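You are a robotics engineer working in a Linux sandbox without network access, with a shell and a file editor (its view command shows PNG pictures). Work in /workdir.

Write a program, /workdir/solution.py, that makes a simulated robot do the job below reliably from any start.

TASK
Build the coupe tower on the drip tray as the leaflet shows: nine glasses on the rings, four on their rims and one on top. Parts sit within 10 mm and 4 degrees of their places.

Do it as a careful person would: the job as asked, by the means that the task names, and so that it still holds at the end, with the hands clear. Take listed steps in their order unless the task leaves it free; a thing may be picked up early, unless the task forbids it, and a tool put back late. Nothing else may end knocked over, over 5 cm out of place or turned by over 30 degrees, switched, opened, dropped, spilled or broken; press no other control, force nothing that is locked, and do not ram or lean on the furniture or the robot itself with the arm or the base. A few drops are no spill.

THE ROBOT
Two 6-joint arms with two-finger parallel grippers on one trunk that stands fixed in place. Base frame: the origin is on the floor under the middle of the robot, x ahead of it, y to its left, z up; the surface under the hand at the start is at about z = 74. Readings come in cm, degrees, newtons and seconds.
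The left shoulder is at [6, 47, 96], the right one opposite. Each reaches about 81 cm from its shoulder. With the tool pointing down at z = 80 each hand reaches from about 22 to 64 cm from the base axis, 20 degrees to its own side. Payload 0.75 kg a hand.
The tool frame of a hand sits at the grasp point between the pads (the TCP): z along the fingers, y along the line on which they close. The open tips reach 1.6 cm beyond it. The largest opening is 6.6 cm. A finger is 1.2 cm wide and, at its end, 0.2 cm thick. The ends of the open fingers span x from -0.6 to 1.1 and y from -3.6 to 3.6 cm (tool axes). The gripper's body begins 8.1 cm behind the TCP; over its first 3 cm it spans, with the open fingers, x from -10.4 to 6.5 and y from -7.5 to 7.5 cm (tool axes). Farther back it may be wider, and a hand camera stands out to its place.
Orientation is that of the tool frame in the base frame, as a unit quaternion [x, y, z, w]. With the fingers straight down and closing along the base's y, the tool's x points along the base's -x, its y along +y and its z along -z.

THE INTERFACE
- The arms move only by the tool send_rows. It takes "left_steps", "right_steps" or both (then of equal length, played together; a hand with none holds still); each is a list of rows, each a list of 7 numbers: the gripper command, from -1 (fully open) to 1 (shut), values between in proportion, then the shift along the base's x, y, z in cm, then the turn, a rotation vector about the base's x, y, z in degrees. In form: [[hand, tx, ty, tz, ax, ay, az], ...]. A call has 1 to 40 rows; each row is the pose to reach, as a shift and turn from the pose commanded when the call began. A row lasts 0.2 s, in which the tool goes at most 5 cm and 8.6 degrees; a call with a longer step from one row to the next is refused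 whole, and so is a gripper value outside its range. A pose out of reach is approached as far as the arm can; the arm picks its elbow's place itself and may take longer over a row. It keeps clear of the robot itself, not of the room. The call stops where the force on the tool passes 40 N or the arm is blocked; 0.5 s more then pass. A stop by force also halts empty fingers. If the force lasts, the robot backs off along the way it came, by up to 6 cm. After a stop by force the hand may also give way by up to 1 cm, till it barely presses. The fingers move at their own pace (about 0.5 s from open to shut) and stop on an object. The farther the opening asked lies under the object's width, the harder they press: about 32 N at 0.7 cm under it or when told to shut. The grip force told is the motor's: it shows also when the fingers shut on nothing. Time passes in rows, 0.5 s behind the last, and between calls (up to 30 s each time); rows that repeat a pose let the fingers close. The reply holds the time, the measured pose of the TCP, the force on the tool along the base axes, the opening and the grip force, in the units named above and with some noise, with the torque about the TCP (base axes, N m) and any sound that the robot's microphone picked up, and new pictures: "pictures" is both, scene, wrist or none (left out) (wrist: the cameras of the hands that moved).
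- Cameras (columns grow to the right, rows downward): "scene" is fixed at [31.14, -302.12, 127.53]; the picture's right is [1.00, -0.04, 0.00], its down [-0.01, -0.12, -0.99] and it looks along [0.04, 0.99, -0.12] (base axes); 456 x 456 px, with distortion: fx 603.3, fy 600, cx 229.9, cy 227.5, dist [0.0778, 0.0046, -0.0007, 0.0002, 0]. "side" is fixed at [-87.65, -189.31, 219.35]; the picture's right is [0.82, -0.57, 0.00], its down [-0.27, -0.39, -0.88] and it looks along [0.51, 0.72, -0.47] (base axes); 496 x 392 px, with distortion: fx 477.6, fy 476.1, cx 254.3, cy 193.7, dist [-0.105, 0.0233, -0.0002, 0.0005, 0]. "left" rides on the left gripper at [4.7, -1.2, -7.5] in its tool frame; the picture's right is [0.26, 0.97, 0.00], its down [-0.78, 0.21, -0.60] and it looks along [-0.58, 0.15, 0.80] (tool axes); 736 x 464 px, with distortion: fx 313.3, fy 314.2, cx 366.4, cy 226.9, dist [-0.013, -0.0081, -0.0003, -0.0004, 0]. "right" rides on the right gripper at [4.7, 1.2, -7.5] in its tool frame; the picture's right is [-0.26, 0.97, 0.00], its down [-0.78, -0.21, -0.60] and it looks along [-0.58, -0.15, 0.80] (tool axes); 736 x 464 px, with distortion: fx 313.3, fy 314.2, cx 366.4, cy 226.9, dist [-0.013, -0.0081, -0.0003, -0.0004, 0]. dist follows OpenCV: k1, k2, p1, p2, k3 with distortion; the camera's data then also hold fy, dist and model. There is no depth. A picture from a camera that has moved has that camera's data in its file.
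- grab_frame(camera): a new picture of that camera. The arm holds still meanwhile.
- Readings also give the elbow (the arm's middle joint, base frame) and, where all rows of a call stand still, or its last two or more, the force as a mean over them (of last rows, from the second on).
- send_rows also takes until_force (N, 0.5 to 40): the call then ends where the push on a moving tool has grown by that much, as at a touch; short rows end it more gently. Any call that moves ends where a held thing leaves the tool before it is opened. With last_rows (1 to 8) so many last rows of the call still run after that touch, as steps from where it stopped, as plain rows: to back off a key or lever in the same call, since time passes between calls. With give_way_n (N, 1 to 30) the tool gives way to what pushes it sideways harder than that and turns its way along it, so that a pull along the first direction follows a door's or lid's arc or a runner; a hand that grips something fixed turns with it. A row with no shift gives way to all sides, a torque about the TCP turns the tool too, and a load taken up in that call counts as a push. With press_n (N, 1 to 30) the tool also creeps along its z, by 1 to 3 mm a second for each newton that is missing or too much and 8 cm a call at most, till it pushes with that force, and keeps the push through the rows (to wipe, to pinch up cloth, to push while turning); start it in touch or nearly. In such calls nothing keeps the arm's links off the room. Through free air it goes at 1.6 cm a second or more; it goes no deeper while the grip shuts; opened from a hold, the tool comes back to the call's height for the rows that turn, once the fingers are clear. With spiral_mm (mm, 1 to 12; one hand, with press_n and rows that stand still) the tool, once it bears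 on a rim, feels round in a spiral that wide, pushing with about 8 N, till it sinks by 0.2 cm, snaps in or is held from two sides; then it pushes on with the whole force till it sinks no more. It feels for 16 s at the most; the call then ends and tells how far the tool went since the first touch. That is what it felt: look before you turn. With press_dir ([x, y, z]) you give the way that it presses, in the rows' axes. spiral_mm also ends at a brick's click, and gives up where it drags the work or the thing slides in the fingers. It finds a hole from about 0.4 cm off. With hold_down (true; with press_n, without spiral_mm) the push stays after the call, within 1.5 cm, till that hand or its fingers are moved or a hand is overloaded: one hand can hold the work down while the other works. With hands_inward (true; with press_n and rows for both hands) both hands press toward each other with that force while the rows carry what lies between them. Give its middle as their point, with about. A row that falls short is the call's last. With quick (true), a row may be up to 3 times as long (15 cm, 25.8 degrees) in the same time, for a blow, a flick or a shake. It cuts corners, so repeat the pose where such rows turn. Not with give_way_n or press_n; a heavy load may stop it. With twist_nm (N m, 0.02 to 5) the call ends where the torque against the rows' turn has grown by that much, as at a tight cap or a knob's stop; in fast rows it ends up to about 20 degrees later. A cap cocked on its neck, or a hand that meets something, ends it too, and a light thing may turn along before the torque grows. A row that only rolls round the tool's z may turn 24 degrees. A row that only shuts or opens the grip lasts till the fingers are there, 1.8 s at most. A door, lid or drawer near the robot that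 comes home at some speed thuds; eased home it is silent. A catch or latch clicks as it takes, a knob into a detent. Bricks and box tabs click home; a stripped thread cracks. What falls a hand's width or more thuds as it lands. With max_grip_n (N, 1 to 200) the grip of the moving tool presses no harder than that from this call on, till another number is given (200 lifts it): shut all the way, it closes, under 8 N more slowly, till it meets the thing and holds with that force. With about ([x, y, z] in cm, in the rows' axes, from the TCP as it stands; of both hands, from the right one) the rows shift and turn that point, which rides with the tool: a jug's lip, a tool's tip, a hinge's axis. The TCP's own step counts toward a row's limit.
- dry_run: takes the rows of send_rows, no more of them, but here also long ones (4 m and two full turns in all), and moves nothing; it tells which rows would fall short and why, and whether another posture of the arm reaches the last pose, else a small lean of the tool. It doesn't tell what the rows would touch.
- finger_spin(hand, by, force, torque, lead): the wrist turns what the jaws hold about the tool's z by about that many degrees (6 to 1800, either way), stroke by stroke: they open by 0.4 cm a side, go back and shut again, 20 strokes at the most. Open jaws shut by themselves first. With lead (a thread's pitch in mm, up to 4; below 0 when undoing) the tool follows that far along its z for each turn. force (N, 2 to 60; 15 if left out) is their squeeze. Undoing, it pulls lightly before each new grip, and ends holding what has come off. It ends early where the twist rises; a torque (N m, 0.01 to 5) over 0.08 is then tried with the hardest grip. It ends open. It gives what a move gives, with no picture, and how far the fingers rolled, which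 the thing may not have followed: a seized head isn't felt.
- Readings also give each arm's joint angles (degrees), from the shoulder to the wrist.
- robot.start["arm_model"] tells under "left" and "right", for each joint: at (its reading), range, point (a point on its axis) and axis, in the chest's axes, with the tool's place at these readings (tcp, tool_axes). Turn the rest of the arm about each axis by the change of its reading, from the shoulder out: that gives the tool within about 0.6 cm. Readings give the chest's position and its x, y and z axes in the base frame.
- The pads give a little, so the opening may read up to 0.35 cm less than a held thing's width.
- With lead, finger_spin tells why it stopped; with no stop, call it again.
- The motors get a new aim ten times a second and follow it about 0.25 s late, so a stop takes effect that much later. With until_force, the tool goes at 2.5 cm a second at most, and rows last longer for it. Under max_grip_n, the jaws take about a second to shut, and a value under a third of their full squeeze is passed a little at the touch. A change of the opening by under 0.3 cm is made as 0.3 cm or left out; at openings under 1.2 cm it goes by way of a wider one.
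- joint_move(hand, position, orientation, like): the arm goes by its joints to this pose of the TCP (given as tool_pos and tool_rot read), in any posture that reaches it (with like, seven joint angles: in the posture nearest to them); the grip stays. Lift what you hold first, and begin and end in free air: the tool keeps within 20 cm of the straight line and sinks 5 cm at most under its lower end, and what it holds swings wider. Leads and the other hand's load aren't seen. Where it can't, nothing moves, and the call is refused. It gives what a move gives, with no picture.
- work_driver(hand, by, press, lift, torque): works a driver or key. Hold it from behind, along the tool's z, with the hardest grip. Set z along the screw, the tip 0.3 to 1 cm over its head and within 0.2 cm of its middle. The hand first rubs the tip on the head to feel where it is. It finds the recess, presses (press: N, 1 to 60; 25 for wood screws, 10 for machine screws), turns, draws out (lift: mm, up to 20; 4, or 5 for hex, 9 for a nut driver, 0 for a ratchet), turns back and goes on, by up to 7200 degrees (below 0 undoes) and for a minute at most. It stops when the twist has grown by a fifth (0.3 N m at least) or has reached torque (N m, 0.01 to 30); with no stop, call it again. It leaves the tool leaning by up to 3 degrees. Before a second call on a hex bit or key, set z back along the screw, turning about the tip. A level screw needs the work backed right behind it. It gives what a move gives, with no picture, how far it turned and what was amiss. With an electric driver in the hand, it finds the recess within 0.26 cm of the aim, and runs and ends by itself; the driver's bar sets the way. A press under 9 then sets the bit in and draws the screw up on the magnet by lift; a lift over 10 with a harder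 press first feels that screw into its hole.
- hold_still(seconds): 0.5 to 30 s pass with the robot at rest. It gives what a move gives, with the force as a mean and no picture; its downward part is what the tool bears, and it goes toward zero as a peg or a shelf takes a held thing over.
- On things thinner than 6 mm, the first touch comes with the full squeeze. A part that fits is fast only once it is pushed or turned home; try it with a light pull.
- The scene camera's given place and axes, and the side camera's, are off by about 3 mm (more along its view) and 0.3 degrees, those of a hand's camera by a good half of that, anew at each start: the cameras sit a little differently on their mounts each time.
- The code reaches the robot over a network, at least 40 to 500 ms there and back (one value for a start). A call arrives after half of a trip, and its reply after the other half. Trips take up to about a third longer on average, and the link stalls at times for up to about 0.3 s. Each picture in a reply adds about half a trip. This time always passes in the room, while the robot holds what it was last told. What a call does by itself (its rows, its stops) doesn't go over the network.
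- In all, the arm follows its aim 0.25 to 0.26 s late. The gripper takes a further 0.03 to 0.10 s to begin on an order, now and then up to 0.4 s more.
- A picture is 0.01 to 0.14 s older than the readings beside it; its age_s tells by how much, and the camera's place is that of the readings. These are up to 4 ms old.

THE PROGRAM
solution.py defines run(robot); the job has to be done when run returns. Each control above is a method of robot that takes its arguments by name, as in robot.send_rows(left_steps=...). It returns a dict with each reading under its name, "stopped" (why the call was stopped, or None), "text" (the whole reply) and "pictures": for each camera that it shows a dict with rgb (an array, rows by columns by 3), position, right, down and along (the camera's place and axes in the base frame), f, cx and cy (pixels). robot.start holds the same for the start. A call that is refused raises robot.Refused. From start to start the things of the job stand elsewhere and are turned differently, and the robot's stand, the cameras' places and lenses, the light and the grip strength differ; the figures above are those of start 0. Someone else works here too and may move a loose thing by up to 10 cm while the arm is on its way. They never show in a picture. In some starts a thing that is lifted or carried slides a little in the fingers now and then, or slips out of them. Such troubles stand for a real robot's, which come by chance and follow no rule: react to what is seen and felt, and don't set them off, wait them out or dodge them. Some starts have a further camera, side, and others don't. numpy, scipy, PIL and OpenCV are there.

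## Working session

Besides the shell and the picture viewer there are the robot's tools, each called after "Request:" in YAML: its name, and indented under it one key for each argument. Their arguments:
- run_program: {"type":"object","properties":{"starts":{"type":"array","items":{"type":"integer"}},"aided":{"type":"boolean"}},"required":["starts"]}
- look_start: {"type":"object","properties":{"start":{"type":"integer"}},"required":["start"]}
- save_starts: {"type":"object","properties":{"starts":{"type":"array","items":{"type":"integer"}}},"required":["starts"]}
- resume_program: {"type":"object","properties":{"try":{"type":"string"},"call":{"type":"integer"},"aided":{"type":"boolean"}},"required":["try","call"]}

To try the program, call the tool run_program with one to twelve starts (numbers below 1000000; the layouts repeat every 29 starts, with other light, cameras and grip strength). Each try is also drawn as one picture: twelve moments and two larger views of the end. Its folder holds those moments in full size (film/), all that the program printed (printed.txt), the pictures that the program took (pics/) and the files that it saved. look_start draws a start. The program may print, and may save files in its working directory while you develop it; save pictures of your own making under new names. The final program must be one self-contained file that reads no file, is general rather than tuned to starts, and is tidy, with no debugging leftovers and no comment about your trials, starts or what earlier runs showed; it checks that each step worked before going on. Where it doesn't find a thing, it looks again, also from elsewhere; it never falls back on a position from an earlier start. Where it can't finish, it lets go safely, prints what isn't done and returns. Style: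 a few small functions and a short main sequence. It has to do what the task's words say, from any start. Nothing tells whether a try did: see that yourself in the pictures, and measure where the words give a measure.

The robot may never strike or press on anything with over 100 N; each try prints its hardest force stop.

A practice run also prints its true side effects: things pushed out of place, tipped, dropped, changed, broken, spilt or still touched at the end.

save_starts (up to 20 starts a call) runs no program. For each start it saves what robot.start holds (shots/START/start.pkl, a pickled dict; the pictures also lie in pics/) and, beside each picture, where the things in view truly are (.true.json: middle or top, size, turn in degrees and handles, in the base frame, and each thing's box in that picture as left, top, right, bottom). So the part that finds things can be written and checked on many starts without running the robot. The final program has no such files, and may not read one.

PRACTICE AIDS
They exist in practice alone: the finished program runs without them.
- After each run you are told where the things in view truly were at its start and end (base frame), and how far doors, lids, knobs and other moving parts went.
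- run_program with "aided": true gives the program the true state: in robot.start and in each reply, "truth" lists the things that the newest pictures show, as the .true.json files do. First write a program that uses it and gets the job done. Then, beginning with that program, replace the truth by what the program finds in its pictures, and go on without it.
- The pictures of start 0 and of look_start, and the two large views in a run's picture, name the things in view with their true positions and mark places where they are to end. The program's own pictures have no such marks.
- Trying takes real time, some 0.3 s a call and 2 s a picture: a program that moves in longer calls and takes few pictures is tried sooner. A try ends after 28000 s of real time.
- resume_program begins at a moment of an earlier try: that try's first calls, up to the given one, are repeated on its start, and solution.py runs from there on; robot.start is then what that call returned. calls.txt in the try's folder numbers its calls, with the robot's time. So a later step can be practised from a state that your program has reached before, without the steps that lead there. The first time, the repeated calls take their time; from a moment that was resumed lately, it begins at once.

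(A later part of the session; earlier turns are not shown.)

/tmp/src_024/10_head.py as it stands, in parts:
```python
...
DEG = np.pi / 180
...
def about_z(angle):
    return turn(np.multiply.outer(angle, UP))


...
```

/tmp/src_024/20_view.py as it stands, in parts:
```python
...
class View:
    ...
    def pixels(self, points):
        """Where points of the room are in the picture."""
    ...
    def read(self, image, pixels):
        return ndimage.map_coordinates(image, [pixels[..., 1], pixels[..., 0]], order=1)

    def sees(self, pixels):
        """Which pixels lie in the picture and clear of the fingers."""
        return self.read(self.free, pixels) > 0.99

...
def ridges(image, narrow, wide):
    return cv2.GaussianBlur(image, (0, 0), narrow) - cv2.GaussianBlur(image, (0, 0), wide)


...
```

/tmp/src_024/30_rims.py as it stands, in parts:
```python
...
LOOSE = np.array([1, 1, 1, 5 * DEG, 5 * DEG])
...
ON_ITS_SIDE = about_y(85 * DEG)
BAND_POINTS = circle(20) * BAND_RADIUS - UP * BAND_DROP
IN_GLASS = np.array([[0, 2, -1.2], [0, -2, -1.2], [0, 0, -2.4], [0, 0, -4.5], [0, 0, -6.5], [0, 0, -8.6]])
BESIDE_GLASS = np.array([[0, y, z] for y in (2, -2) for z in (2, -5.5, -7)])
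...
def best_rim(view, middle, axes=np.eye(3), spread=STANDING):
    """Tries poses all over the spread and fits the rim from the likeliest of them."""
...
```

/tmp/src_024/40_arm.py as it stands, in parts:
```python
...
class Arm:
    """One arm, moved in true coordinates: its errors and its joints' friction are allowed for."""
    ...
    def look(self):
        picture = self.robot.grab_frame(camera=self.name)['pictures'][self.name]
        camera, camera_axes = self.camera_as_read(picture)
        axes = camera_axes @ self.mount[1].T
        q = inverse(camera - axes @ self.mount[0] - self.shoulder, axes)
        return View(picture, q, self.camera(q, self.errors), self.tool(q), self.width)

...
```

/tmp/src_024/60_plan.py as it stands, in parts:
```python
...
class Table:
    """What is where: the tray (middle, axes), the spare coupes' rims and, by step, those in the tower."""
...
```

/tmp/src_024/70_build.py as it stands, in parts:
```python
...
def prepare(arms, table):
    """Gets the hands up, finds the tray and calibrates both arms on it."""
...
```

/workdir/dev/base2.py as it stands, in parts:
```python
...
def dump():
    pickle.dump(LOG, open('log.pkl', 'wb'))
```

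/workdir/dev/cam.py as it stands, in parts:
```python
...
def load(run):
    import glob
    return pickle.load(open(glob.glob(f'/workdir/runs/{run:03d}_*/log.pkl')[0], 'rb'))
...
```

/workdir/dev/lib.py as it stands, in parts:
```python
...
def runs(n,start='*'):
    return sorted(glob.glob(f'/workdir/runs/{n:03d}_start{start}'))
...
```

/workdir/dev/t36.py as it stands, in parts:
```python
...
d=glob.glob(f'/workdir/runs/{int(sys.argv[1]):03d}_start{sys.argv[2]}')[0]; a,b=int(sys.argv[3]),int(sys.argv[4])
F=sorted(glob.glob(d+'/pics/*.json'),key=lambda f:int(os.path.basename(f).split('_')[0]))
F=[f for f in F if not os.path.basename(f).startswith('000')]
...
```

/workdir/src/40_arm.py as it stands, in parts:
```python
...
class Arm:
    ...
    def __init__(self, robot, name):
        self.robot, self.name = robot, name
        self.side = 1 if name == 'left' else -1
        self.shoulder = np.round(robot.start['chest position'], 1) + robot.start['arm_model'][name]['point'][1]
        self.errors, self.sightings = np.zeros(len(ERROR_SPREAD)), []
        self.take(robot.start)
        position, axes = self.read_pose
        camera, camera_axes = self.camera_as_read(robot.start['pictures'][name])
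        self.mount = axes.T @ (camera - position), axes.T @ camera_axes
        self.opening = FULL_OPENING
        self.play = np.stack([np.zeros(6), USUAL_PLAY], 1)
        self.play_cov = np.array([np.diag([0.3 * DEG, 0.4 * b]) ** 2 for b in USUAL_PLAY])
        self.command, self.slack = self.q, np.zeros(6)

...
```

View /tmp/sheet.png

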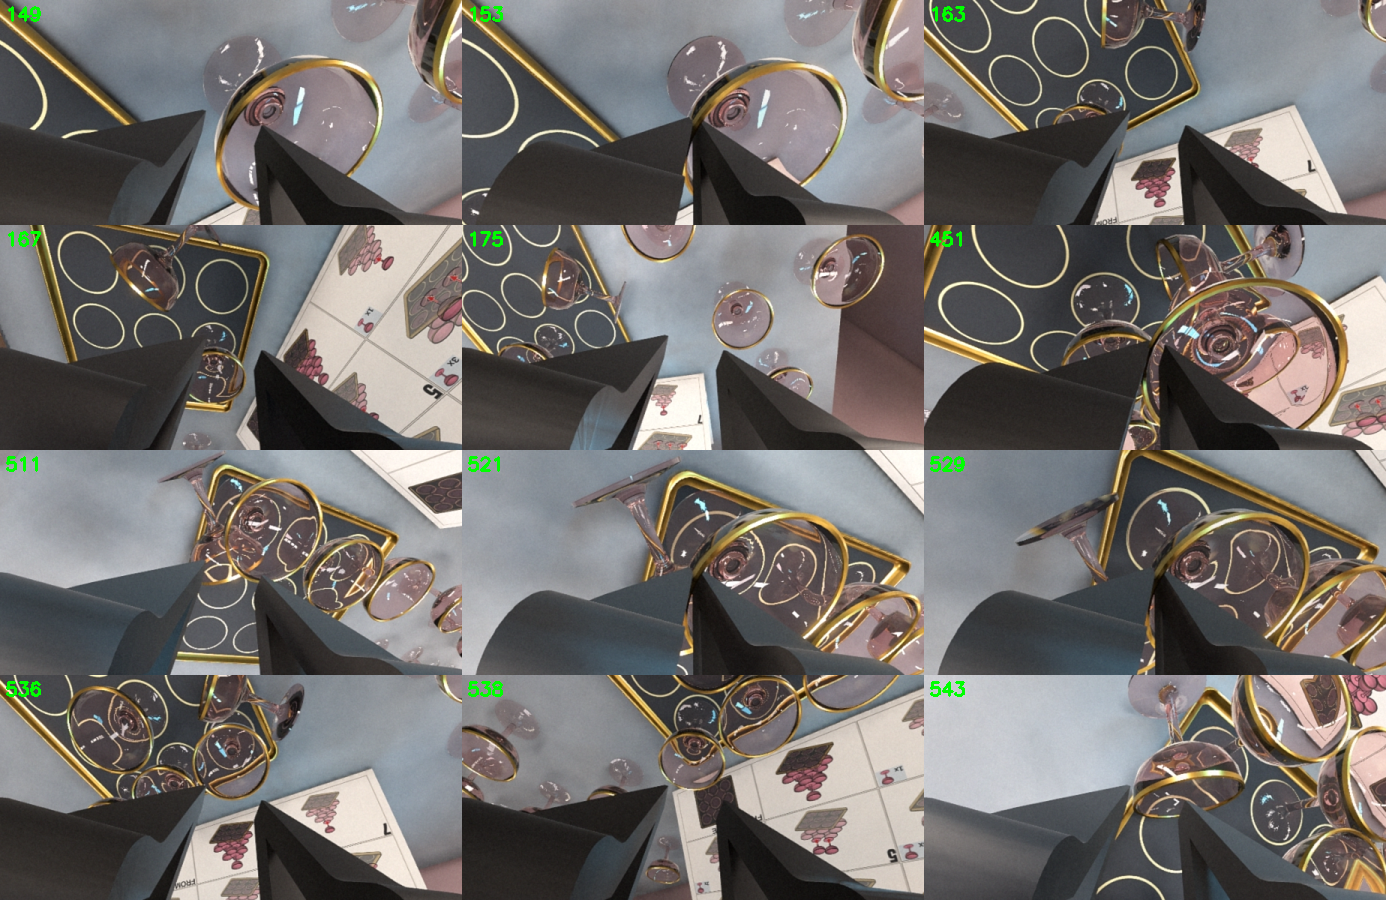

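```bash
cd /workdir/dev; ls ../runs/025_start1018/pics | head -8; cat > replay.py <<'E'
# rebuilds calibrated Views from the pictures of an unaided run
from lib import *
import json,os
class Replay:
    Refused=Exception
    def __init__(s,run,start):
        s.d=runs(run,str(start))[0]; s.start=pickle.load(open(f'/workdir/shots/{start%29}/start.pkl','rb'))
        s.F={int(os.path.basename(f).split('_')[0]):f[:-5] for f in glob.glob(s.d+'/pics/*.json')}; s.F.pop(0,None); s.order=sorted(s.F); s.k=0
    def pic(s,n):
        p=json.load(open(s.F[n]+'.json')); p['rgb']=cv2.imread(s.F[n]+'.png')[...,::-1]; return p
    def grab_frame(s,camera):
        n=s.order[s.k]; s.k+=1; assert s.F[n].endswith(camera),(n,camera); return {'pictures':{camera:s.pic(n)}}
def calibrated(run,start):
    r=Replay(run,start); Arm.follow=lambda *a,**k:None; Arm.resync=lambda s:None
    arms,table=[Arm(r,'left'),Arm(r,'right')],Table(); prepare(arms,table)
    def view(n,width=2.3):
        r.k=r.order.index(n); a=arms[r.F[n].endswith('right')]; a.width=width; v=a.look(); v.rgb=r.pic(n)['rgb']; return v
    return r,arms,table,view
E
cat > t38.py <<'E'
from replay import *
r,arms,table,view=calibrated(25,1018); print(table.tray[0],[a.errors[:6]/DEG for a in arms])
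N=[n for n in r.order if 173<=n<337]; print(len(N))
rim=max((best_rim(view(167),np.array([39.5,6.,78.1]),about_z(h*DEG)@ON_ITS_SIDE,LOOSE*2) for h in range(-150,-60,10)),key=lambda r:r.traced)
print(rim.middle,rim.tipping/DEG,rim.traced,rim.in_view); pickle.dump((rim.middle,rim.axes),open('/tmp/rim1018.pkl','wb'))
P=lambda pts:rim.middle+pts@(about_z(rim.tipping[0])@ON_ITS_SIDE).T
for n in N[:36]:
    v=view(n); s=v.sees(v.pixels(P(BAND_POINTS))).mean()
    if s>.5:
        f=best_rim(v,rim.middle,rim.axes,LOOSE); g=np.clip(4*ridges(v.gold,2.5,10),-1,1)
        print(n,'traced %.2f/%.2f gold %.2f'%(f.traced,f.in_view,v.read(g,v.pixels(P(BAND_POINTS))).mean()),v.read(v.rosy,v.pixels(P(IN_GLASS))),v.read(v.rosy,v.pixels(P(BESIDE_GLASS))))
ims=[]
for n in (167,175):
    v=view(n); ims.append(np.hstack([v.rgb[:260,100:560],np.dstack([v.rosy*255]*3)[:260,100:560],np.dstack([v.gold*127+128]*3)[:260,100:560]]))
cv2.imwrite('/tmp/a.png',np.vstack(ims).astype(np.uint8)[...,::-1])
E
python3 t38.py
```

```text
000_left.json
000_left.png
000_right.json
000_right.png
000_scene.json
000_scene.png
000_side.json
000_side.png
[38.38 -3.39 74.45] [array([-1.85, -0.14,  0.16, -0.89,  0.99, -1.74]), array([-1.59, -0.47,  0.6 , -1.61,  1.18, -1.98])]
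72
[37.63  4.29 78.07] [-131.72   81.69    0.  ] 0.6666666666666666 1.0
175 traced 0.68/1.00 gold 0.59 [0.82 0.93 1.   0.12 0.   0.8 ] [0.22 0.   0.   0.07 0.   0.  ]
182 traced 0.72/1.00 gold 0.62 [1.   0.82 1.   0.14 0.13 0.  ] [0. 0. 0. 0. 0. 0.]
189 traced 0.65/0.80 gold 0.63 [0.   0.26 0.1  1.   1.   1.  ] [0.62 0.66 0.92 0.08 1.   0.  ]
202 traced 0.20/0.66 gold 0.68 [0.66 0.68 1.   0.01 0.23 1.  ] [0.07 0.03 0.11 0.   0.   0.  ]
204 traced 0.98/1.00 gold 0.73 [0.   0.37 0.81 0.61 0.44 0.57] [0.05 0.   0.   0.   0.   0.05]
206 traced 1.00/1.00 gold 0.79 [0.34 0.   0.12 0.3  0.66 0.  ] [0.   0.   0.   0.   0.   0.26]
210 traced 0.52/0.52 gold 0.50 [0.16 1.   1.   0.09 0.15 0.99] [0.   0.   0.   0.04 0.   0.  ]
225 traced 0.28/0.53 gold 0.41 [1.   0.77 1.   0.35 0.07 0.09] [0.1  0.   0.02 0.02 0.   0.01]
229 traced 0.87/1.00 gold 0.77 [0.1  0.   0.   0.61 1.   0.85] [0.   0.   0.87 0.12 0.01 0.12]
239 traced 0.79/1.00 gold 0.78 [0.   0.   0.   0.08 1.   1.  ] [0.   0.   0.89 0.09 0.   0.  ]
252 traced 0.73/0.92 gold 0.71 [0.   0.56 0.97 0.   0.75 0.88] [0.95 0.88 0.75 0.   0.   0.65]
```

View /tmp/a.png

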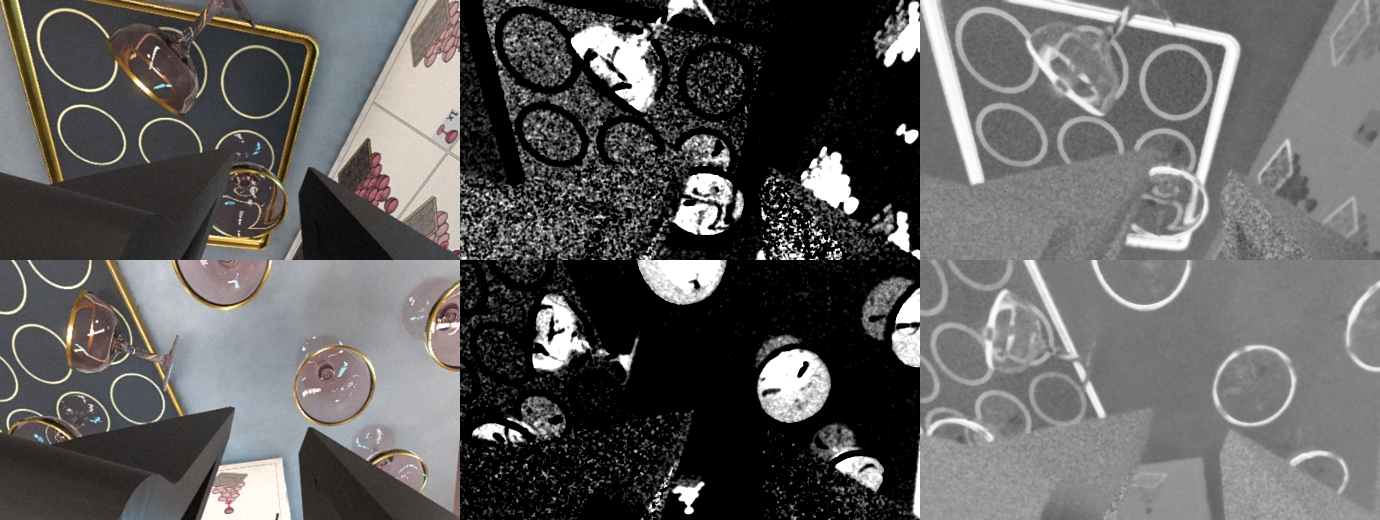

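```bash
cd /workdir; ls; wc -l src/*.py
```

```text
dev
pics
runs
shots
solution.py
src
start0
  105 src/10_head.py
  170 src/20_view.py
  102 src/30_rims.py
  170 src/40_arm.py
   62 src/50_survey.py
  247 src/60_plan.py
  208 src/70_build.py
 1064 total
```

```bash
cd /workdir; cat src/10_head.py src/20_view.py src/30_rims.py
```

```text
"""Builds the coupe tower on the drip tray in the leaflet's order.

Each arm first calibrates itself on the tray's rings. The coupes are found by their gold rims,
pinched by the wall of the bowl, measured in the hand, set down and looked at again. One that has
been moved is searched for anew, and one that lies on its side is stood up first.
Lengths are in cm and angles in radians unless a name or comment says otherwise.
"""
from contextlib import suppress
from itertools import product

import cv2
import numpy as np
from scipy import ndimage
from scipy.optimize import least_squares
from scipy.spatial.transform import Rotation

UP = np.array([0.0, 0.0, 1.0])
DEG = np.pi / 180

# The tray and the coupes.
TABLE_Z = 74.0
MAT_Z = TABLE_Z + 0.45
TRAY_HALF, TRAY_EDGE = 12.5, 1.6
RING_PITCH, RING_RADIUS = 7.7, 3.1
HEIGHT, BOWL_RADIUS, STEM_DROP = 8.9, 3.7, 5.7
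WALL_RADIUS, WALL_SLOPE = 3.38, 14 * DEG        # the bowl's wall as it lies between the pads
BAND_RADIUS, BAND_DROP = 3.58, 0.16             # the middle line of the gold band on the rim
BAND_CUT = np.array([[3.46, -0.12], [3.5, -0.035], [3.58, 0], [3.66, -0.035],    # its outline: radius, height
                     [3.7, -0.12], [3.63, -0.36], [3.5, -0.2]])

# The arms.
UPPER_ARM, FOREARM, HAND = 30.594, 30.0, 20.0
FULL_OPENING = 6.6
PAD_MIDDLE = np.array([0.2, 0, 0.9])            # in the tool frame
TRUNK_CORNER = np.array([17.2, np.inf, 86.0])   # the robot keeps its hands from getting behind and below this


class Trouble(Exception):
    """A step did not work."""


# ---------------------------------------------------------------- geometry

def turn(vector):
    """The rotation matrix, or matrices, of a rotation vector or an array of them."""
    vector = np.array(vector, float)
    return Rotation.from_rotvec(vector.reshape(-1, 3)).as_matrix().reshape(*vector.shape, 3)


def turn_between(new, old):
    return Rotation.from_matrix(new @ np.swapaxes(old, -1, -2)).as_rotvec()


def about_z(angle):
    return turn(np.multiply.outer(angle, UP))


def about_y(angle):
    return turn(np.multiply.outer(angle, [0.0, 1.0, 0.0]))


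def length(vectors):
    return np.linalg.norm(vectors, axis=-1)


def unit(vectors):
    return vectors / (length(vectors)[..., None] + 1e-12)


def direction(vector):
    return np.arctan2(vector[1], vector[0])


def apply(matrices, vectors):
    return np.einsum('...ij,...j->...i', matrices, vectors)


def forward(q):
    """Tool position (from the shoulder) and axes for joint angles q[..., 6]."""
    heading = about_z(q[..., 0])
    upper, fore = heading @ about_y(q[..., 1]), heading @ about_y(q[..., 1] + q[..., 2])
    axes = fore @ about_z(q[..., 3]) @ about_y(q[..., 4]) @ about_z(q[..., 5])
    return upper[..., 2] * UPPER_ARM + fore[..., 2] * FOREARM + axes[..., 2] * HAND, axes


def inverse(position, axes, least_elbow=0.0):
    """Joint angles, elbow up and wrist bent down; out of reach, the arm stretches toward the pose."""
    wrist = position - axes[..., 2] * HAND
    heading = np.arctan2(wrist[..., 1], wrist[..., 0])
    cosine = (length(wrist) ** 2 - UPPER_ARM ** 2 - FOREARM ** 2) / (2 * UPPER_ARM * FOREARM)
    elbow = np.arccos(np.clip(cosine, -1, np.cos(least_elbow)))
    pitch = (np.arctan2(length(wrist[..., :2]), wrist[..., 2])
             - np.arctan2(FOREARM * np.sin(elbow), UPPER_ARM + FOREARM * np.cos(elbow)))
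    rest = np.swapaxes(about_z(heading) @ about_y(pitch + elbow), -1, -2) @ axes
    return np.stack([heading, pitch, elbow, np.arctan2(rest[..., 1, 2], rest[..., 0, 2]),
                     np.arccos(np.clip(rest[..., 2, 2], -1, 1)),
                     np.arctan2(rest[..., 2, 1], -rest[..., 2, 0])], -1)


def joint_margin(q):
    """How far a posture is from joint limits, a straight elbow and a straight wrist."""
    low = np.array([-120, -70, 18, -125, 14, -168]) * DEG
    high = np.array([120, 78, 150, 125, 120, 168]) * DEG
    return np.minimum(q - low, high - q).min(-1)


# ---------------------------------------------------------------- pictures

# One finger as cuts across it (tool frame, pad at y = 0): z, least and greatest x, thickness.
FINGER_CUTS = [(1.8, -0.4, 0.72, 0.3), (-3.0, -1.6, 1.85, 2.0), (-3.6, -1.8, 2.2, 3.0),
               (-4.6, -1.9, 2.4, 3.2), (-6.6, -1.7, 1.8, 3.2)]
FINGER = np.array([[[x, y, z] for x in (low, high) for y in (0, thick)] for z, low, high, thick in FINGER_CUTS])


def colours(rgb):
    """How golden each pixel is, how rosy, and how much it is a thin streak of the picture's brightest light."""
    red, green, blue = np.moveaxis(rgb, -1, 0) / np.percentile(rgb[..., 1], 99.95) + 0.04
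    yellow, pink = np.log(green / blue), np.log(red * blue / green ** 2)
    bright = np.clip((green - 0.74) / 0.25, 0, 1)
    return (np.tanh((yellow - np.median(yellow[:200])) / 0.35), np.clip((pink - np.median(pink[:200])) / 0.12, 0, 1),
            cv2.morphologyEx(bright, cv2.MORPH_TOPHAT, np.ones((9, 9))))


class View:
    """A hand camera's picture, with the calibrated pose from which it was taken."""

    def __init__(self, picture, q, camera, tool, opening):
        self.q, self.tool = q, tool
        self.position, self.axes = camera
        self.focal = np.array([picture['f'], picture.get('fy', picture['f'])])
        self.middle = np.array([picture['cx'], picture['cy']])
        self.lens = picture.get('dist', np.zeros(5))
        rgb = cv2.GaussianBlur(np.asarray(picture['rgb'], np.float32), (0, 0), 0.7)
        self.grey = rgb.mean(2)
        self.gold, self.rosy, self.glint = colours(rgb)
        self.free = np.zeros(self.grey.shape, np.float32)
        self.free[2:-2, 2:-2] = 1
        for side in (1, -1):
            cuts = self.pixels(tool[0] + ((FINGER + [0, opening / 2, 0]) * [1, side, 1]) @ tool[1].T)
            for pair in zip(cuts, cuts[1:]):
                cv2.fillConvexPoly(self.free, cv2.convexHull(np.vstack(pair).astype(np.int32)), 0)

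    def pixels(self, points):
        """Where points of the room are in the picture."""
        local = (points - self.position) @ self.axes
        x, y = np.moveaxis(local[..., :2] / np.maximum(local[..., 2:], 0.05), -1, 0)
        k1, k2, p1, p2, k3 = self.lens
        r2 = np.minimum(x * x + y * y, 2.5)
        gain = 1 + r2 * (k1 + r2 * (k2 + r2 * k3))
        flat = np.stack([x * gain + 2 * p1 * x * y + p2 * r2 + 2 * p2 * np.minimum(x * x, r2),
                         y * gain + 2 * p2 * x * y + p1 * r2 + 2 * p1 * np.minimum(y * y, r2)], -1)
        return np.clip(flat, -30, 30) * self.focal + self.middle

    def normals(self, points, along):
        """The picture's directions across a curve that runs through points."""
        return unit(self.pixels(points + 0.01 * along) - self.pixels(points))[:, ::-1] * [1, -1]

    def read(self, image, pixels):
        return ndimage.map_coordinates(image, [pixels[..., 1], pixels[..., 0]], order=1)

    def sees(self, pixels):
        """Which pixels lie in the picture and clear of the fingers."""
        return self.read(self.free, pixels) > 0.99

    def plan(self, image, corner, size, cell):
        """The picture laid out on a level plane (rows along x), and where that is in view."""
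        grid = np.moveaxis(np.mgrid[:size[0], :size[1], :1][..., 0], 0, -1)
        pixels = self.pixels(corner + grid * cell)
        return self.read(image, pixels), self.sees(pixels)


def circle(count):
    angles = np.arange(count) * 2 * np.pi / count
    return np.stack([np.cos(angles), np.sin(angles), 0 * angles], -1)


def ridges(image, narrow, wide):
    return cv2.GaussianBlur(image, (0, 0), narrow) - cv2.GaussianBlur(image, (0, 0), wide)


def mean_along(image, cells):
    """For each pixel, the image's mean over a figure about it, given as offsets in rows and columns."""
    cells = np.rint(cells).astype(int)[:, :2]
    half = np.abs(cells).max()
    pattern = np.zeros((2 * half + 1,) * 2, np.float32)
    pattern[tuple((cells + half).T)] = 1
    return cv2.filter2D(np.float32(image), -1, pattern / pattern.sum(), borderType=cv2.BORDER_CONSTANT)


def trace_line(view, image, points, along, half_width, reach):
    """Looks across a predicted curve for a bright line that is half_width pixels wide a side.

    Returns the line's pixels, the curve's normals, the line's contrast and which points are in view.
    """
    pixels, normals = view.pixels(points), view.normals(points, along)
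    shifts = np.arange(-reach, reach + 0.01, 0.5)

    def at(across):
        return pixels[:, None] + normals[:, None] * (shifts + across[:, None])[..., None]

    inner, outer = np.maximum(half_width - 1.2, 0), half_width + 1.8
    steps = np.array([view.read(image, at(s * inner)) - view.read(image, at(s * outer)) for s in (1, -1)])
    free = view.sees(at(outer)) & view.sees(at(-outer))
    score = np.where(free, steps.mean(0), 0)
    rows, best = np.arange(len(points)), np.clip(score.argmax(1), 1, len(shifts) - 2)
    before, peak, after = (score[rows, best + k] for k in (-1, 0, 1))
    found = shifts[best] + 0.25 * (after - before) / np.maximum(2 * peak - before - after, 1e-6)
    is_peak = (peak >= np.maximum(before, after)) & free[rows, best - 1] & free[rows, best + 1]
    contrast = np.where(is_peak, steps.min(0)[rows, best], 0)
    return pixels + normals * np.clip(found, -reach, reach)[:, None], normals, contrast, free[:, len(shifts) // 2]


def fit_curve(view, shape, pixels, normals, start, mean, spread, tolerance):
    """Robust fit of shape(parameters) to traced pixels under a Gaussian prior.

    Returns the parameters, each pixel's miss and the information that the pixels give.
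    """
    def misses(x):
        return ((view.pixels(shape(x)) - pixels) * normals).sum(1)

    x = np.array(start, float)
    for _ in range(5):
        miss = misses(x)
        slopes = np.stack([(misses(x + 1e-4 * e) - miss) / 1e-4 for e in np.eye(len(x))], 1)
        weights = 1 / (tolerance ** 2 + miss ** 2) ** 2 * tolerance ** 2
        information = slopes.T @ (slopes * weights[:, None])
        x -= np.linalg.solve(information + np.diag(spread ** -2.0),
                             slopes.T @ (weights * miss) + (x - mean) / spread ** 2)
    return x, misses(x), information


# ---------------------------------------------------------------- the tray

RING_MIDDLES = np.array([[i, j, 0.0] for i in (-1, 0, 1) for j in (-1, 0, 1)]) * RING_PITCH


def search_tray(view, around, span):
    """The likeliest place, turn and seeming size of the nine rings within span of a point."""
    cell, half = 0.2, 60
    size = int(2 * span / cell) + 2 * half + 1
    corner = np.array([*(around[:2] - span - half * cell), MAT_Z])
    plan, seen = view.plan(view.grey, corner, (size, size), cell)
    lines = np.clip(ridges(np.log(plan + 15), 0.8, 2.5), -0.1, 0.1) * ndimage.binary_erosion(seen, iterations=4)
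    lines = cv2.GaussianBlur(np.float32(lines), (0, 0), 1.0)
    rings = (RING_MIDDLES[:, None] + RING_RADIUS * circle(100)).reshape(-1, 3)
    best = (-np.inf, None)
    for yaw, scale in product(np.arange(-45, 45, 2.5) * DEG, (0.94, 0.97, 1.0, 1.03, 1.06)):
        score = mean_along(lines, rings @ about_z(yaw).T * scale / cell)[half:-half, half:-half]
        if score.max() > best[0]:
            where = np.array([*np.unravel_index(score.argmax(), score.shape), -half]) + half
            best = (score.max(), (corner + where * cell, about_z(yaw), scale))
    return best[1]


def fit_tray(view, middle, axes, scale=1.0, reaches=(9, 6, 4, 2.5, 2)):
    """The tray's pose as this view has it: middle, axes, information and each ring's traced share."""
    count = 48
    outward = np.tile(circle(count), (9, 1))
    rings = np.repeat(RING_MIDDLES, count, 0) + RING_RADIUS * outward
    middle = view.position + (middle - view.position) / scale
    image, x = np.log(view.grey + 15), np.zeros(6)
    spread = np.array([2, 2, 2, 0.06, 0.06, 0.1])

    def placed(x, points):
        return middle + x[:3] + points @ (turn(x[3:]) @ axes).T

    for reach in reaches:
        pixels, normals, contrast, _ = trace_line(view, image, placed(x, rings), np.cross(UP, outward) @ axes.T,
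                                                  np.full(len(rings), 1.2), reach)
        good = contrast > 0.12
        x, miss, information = fit_curve(view, lambda x: placed(x, rings[good]), pixels[good], normals[good],
                                         x, 0, spread, max(0.4, reach / 4))
    good[good] = np.abs(miss) < 0.7
    return middle + x[:3], turn(x[3:]) @ axes, information, good.reshape(9, count).mean(1)


# ---------------------------------------------------------------- the coupes' rims

# How far a rim may be from where it is thought to be: shifts along its own axes, tilts about the first two.
STANDING = np.array([1, 1, 0.4, 0.5 * DEG, 0.5 * DEG])
LOOSE = np.array([1, 1, 1, 5 * DEG, 5 * DEG])
SLID = np.array([1.2, 0.4, 1.2, 5 * DEG, 14 * DEG])
HELD_FAST = np.array([0.15, 0.1, 0.15, 0.8 * DEG, 0.8 * DEG])

# The axes of a coupe that lies, and points of a coupe's outline from the middle of its rim.
ON_ITS_SIDE = about_y(85 * DEG)
BAND_POINTS = circle(20) * BAND_RADIUS - UP * BAND_DROP
IN_GLASS = np.array([[0, 2, -1.2], [0, -2, -1.2], [0, 0, -2.4], [0, 0, -4.5], [0, 0, -6.5], [0, 0, -8.6]])
BESIDE_GLASS = np.array([[0, y, z] for y in (2, -2) for z in (2, -5.5, -7)])


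class Rim:
    """A rim as fitted in one view: its middle, its axes, and how much of it was seen."""

    def __init__(self, middle, axes, in_view, traced):
        self.middle, self.axes, self.in_view, self.traced = middle, axes, in_view, traced
        self.found = in_view > 0.35 and traced > 0.5 * in_view
        self.foot = middle - HEIGHT * axes[:, 2]
        self.tilt = np.arccos(min(axes[2, 2], 1))
        self.lies = self.tilt > 45 * DEG
        self.tipping = np.array([direction(axes[:, 2]), self.tilt, 0]) * self.lies


def fit_rim(view, middle, axes=np.eye(3), spread=STANDING, start=np.zeros(5), reaches=(7, 4, 3, 2)):
    """Fits the gold band near a pose, looking first as many pixels aside as the first reach."""
    outward, x = circle(120), start
    cuts = outward[:, None] * BAND_CUT[:, :1] + UP * BAND_CUT[:, 1:]
    along, rows = np.cross(UP, outward) @ axes.T, np.arange(len(cuts))
    image = np.minimum(view.gold + view.glint, 1)
    slop = max(0.7, 0.055 * view.focal[0] / length(middle - view.position))

    def posed(x, points):
        return middle + (x[:3] + points @ turn([*x[3:], 0]).T) @ axes.T

    for reach in reaches:
        across = (view.pixels(posed(x, cuts)) * view.normals(posed(x, cuts[:, 2]), along)[:, None]).sum(2)
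        band = (cuts[rows, across.argmin(1)] + cuts[rows, across.argmax(1)]) / 2
        pixels, normals, contrast, free = trace_line(view, image, posed(x, band), along,
                                                     np.minimum(np.ptp(across, axis=1) / 2, 12), reach)
        good = contrast > 0.1
        x, miss, _ = fit_curve(view, lambda x: posed(x, band[good]), pixels[good], normals[good],
                               x, 0, 0.3 * spread, max(slop, reach / 3))
    traced = (np.abs(miss) < 1.7 * slop).sum() / len(band)
    return Rim(middle + axes @ x[:3], axes @ turn([*x[3:], 0]), free.mean(), traced)


def best_rim(view, middle, axes=np.eye(3), spread=STANDING):
    """Tries poses all over the spread and fits the rim from the likeliest of them."""
    band = circle(48) * BAND_RADIUS - UP * BAND_DROP
    image = np.clip(ridges(np.minimum(view.gold + view.glint, 1), 2.5, 12), -0.25, 0.25) * view.free
    chance, poses = np.random.default_rng(0), np.zeros((1, 5))
    for width in (0.6, 0.2, 0.07):
        poses = np.repeat(poses, 3000 // len(poses), 0)
        poses += chance.normal(size=poses.shape) * spread * width
        tilted = band @ np.swapaxes(turn(np.c_[poses[:, 3:], 0 * poses[:, 0]]), 1, 2)
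        scores = view.read(image, view.pixels(middle + (poses[:, None, :3] + tilted) @ axes.T)).mean(1)
        poses = poses[np.argsort(0.002 * ((poses / spread) ** 2).sum(1) - scores)[:30]]
    rims = [fit_rim(view, middle, axes, spread, start) for start in (np.zeros(5), poses[0])]
    return max(rims, key=lambda rim: rim.traced)


def search_standing(view):
    """The rims of the coupes that stand on the table under the camera and ahead of it."""
    cell, size, z = 0.15, (400, 400), TABLE_Z + HEIGHT
    corner = np.array([view.position[0] - 20, view.position[1] - 30, z - BAND_DROP])
    plan, seen = view.plan(view.gold, corner, size, cell)
    seen = ndimage.binary_erosion(seen, iterations=2)
    lines = np.clip(ridges(np.float32(plan), 0.8, 3.0), -0.12, 0.12) * seen
    total, share = (mean_along(image, circle(300) * BAND_RADIUS / cell) for image in (lines, seen))
    score = cv2.GaussianBlur(total / np.maximum(share, 0.5), (0, 0), 1.0)
    peaks = np.argwhere((score == ndimage.maximum_filter(score, 21)) & (score > 0.025))
    rims = [fit_rim(view, np.r_[corner[:2] + peak * cell, z], spread=STANDING * [1, 1, 2, 1, 1], reaches=(5, 3, 2))
            for peak in peaks]
    return [rim for rim in rims if rim.traced > max(0.42, 0.6 * rim.in_view) and abs(rim.middle[2] - z) < 0.9]


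def search_lying(views, around):
    """The rims of coupes that lie on their side, found in all views together by their gold band and rosy glass."""
    cell, size, headings = 0.3, (220, 380), about_z(np.arange(0, 360, 4) * DEG)
    corner = np.array([around[0] - 30, around[1] - 57, TABLE_Z + BOWL_RADIUS])

    def match(images, points):
        """The images' mean at these points of a coupe, for each of its headings and places."""
        total = 0
        for point in points @ ON_ITS_SIDE.T:
            origin = corner + UP * point[2]
            plans, seen = zip(*(view.plan(image, origin, size, cell) for view, image in zip(views, images)))
            level = np.float32(np.sum(np.multiply(plans, seen), 0) / np.maximum(np.sum(seen, 0), 2))
            shifts = np.rint(headings @ point / cell).astype(int)[:, :2]
            total += np.array([np.roll(level, -shift, (0, 1)) for shift in shifts])
        return np.maximum(total, 0) / len(points)

    gold, rosy = [np.clip(4 * ridges(view.gold, 2.5, 10), -1, 1) for view in views], [view.rosy for view in views]
    scores = match(gold, BAND_POINTS) * np.maximum(match(rosy, IN_GLASS) - match(rosy, BESIDE_GLASS), 0) ** 2
    best = scores.max(0)
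    return [Rim(corner + [i * cell, j * cell, 0], headings[scores[:, i, j].argmax()] @ ON_ITS_SIDE, 1, best[i, j])
            for i, j in np.argwhere((best == ndimage.maximum_filter(best, 31)) & (best > 0.14))]
```

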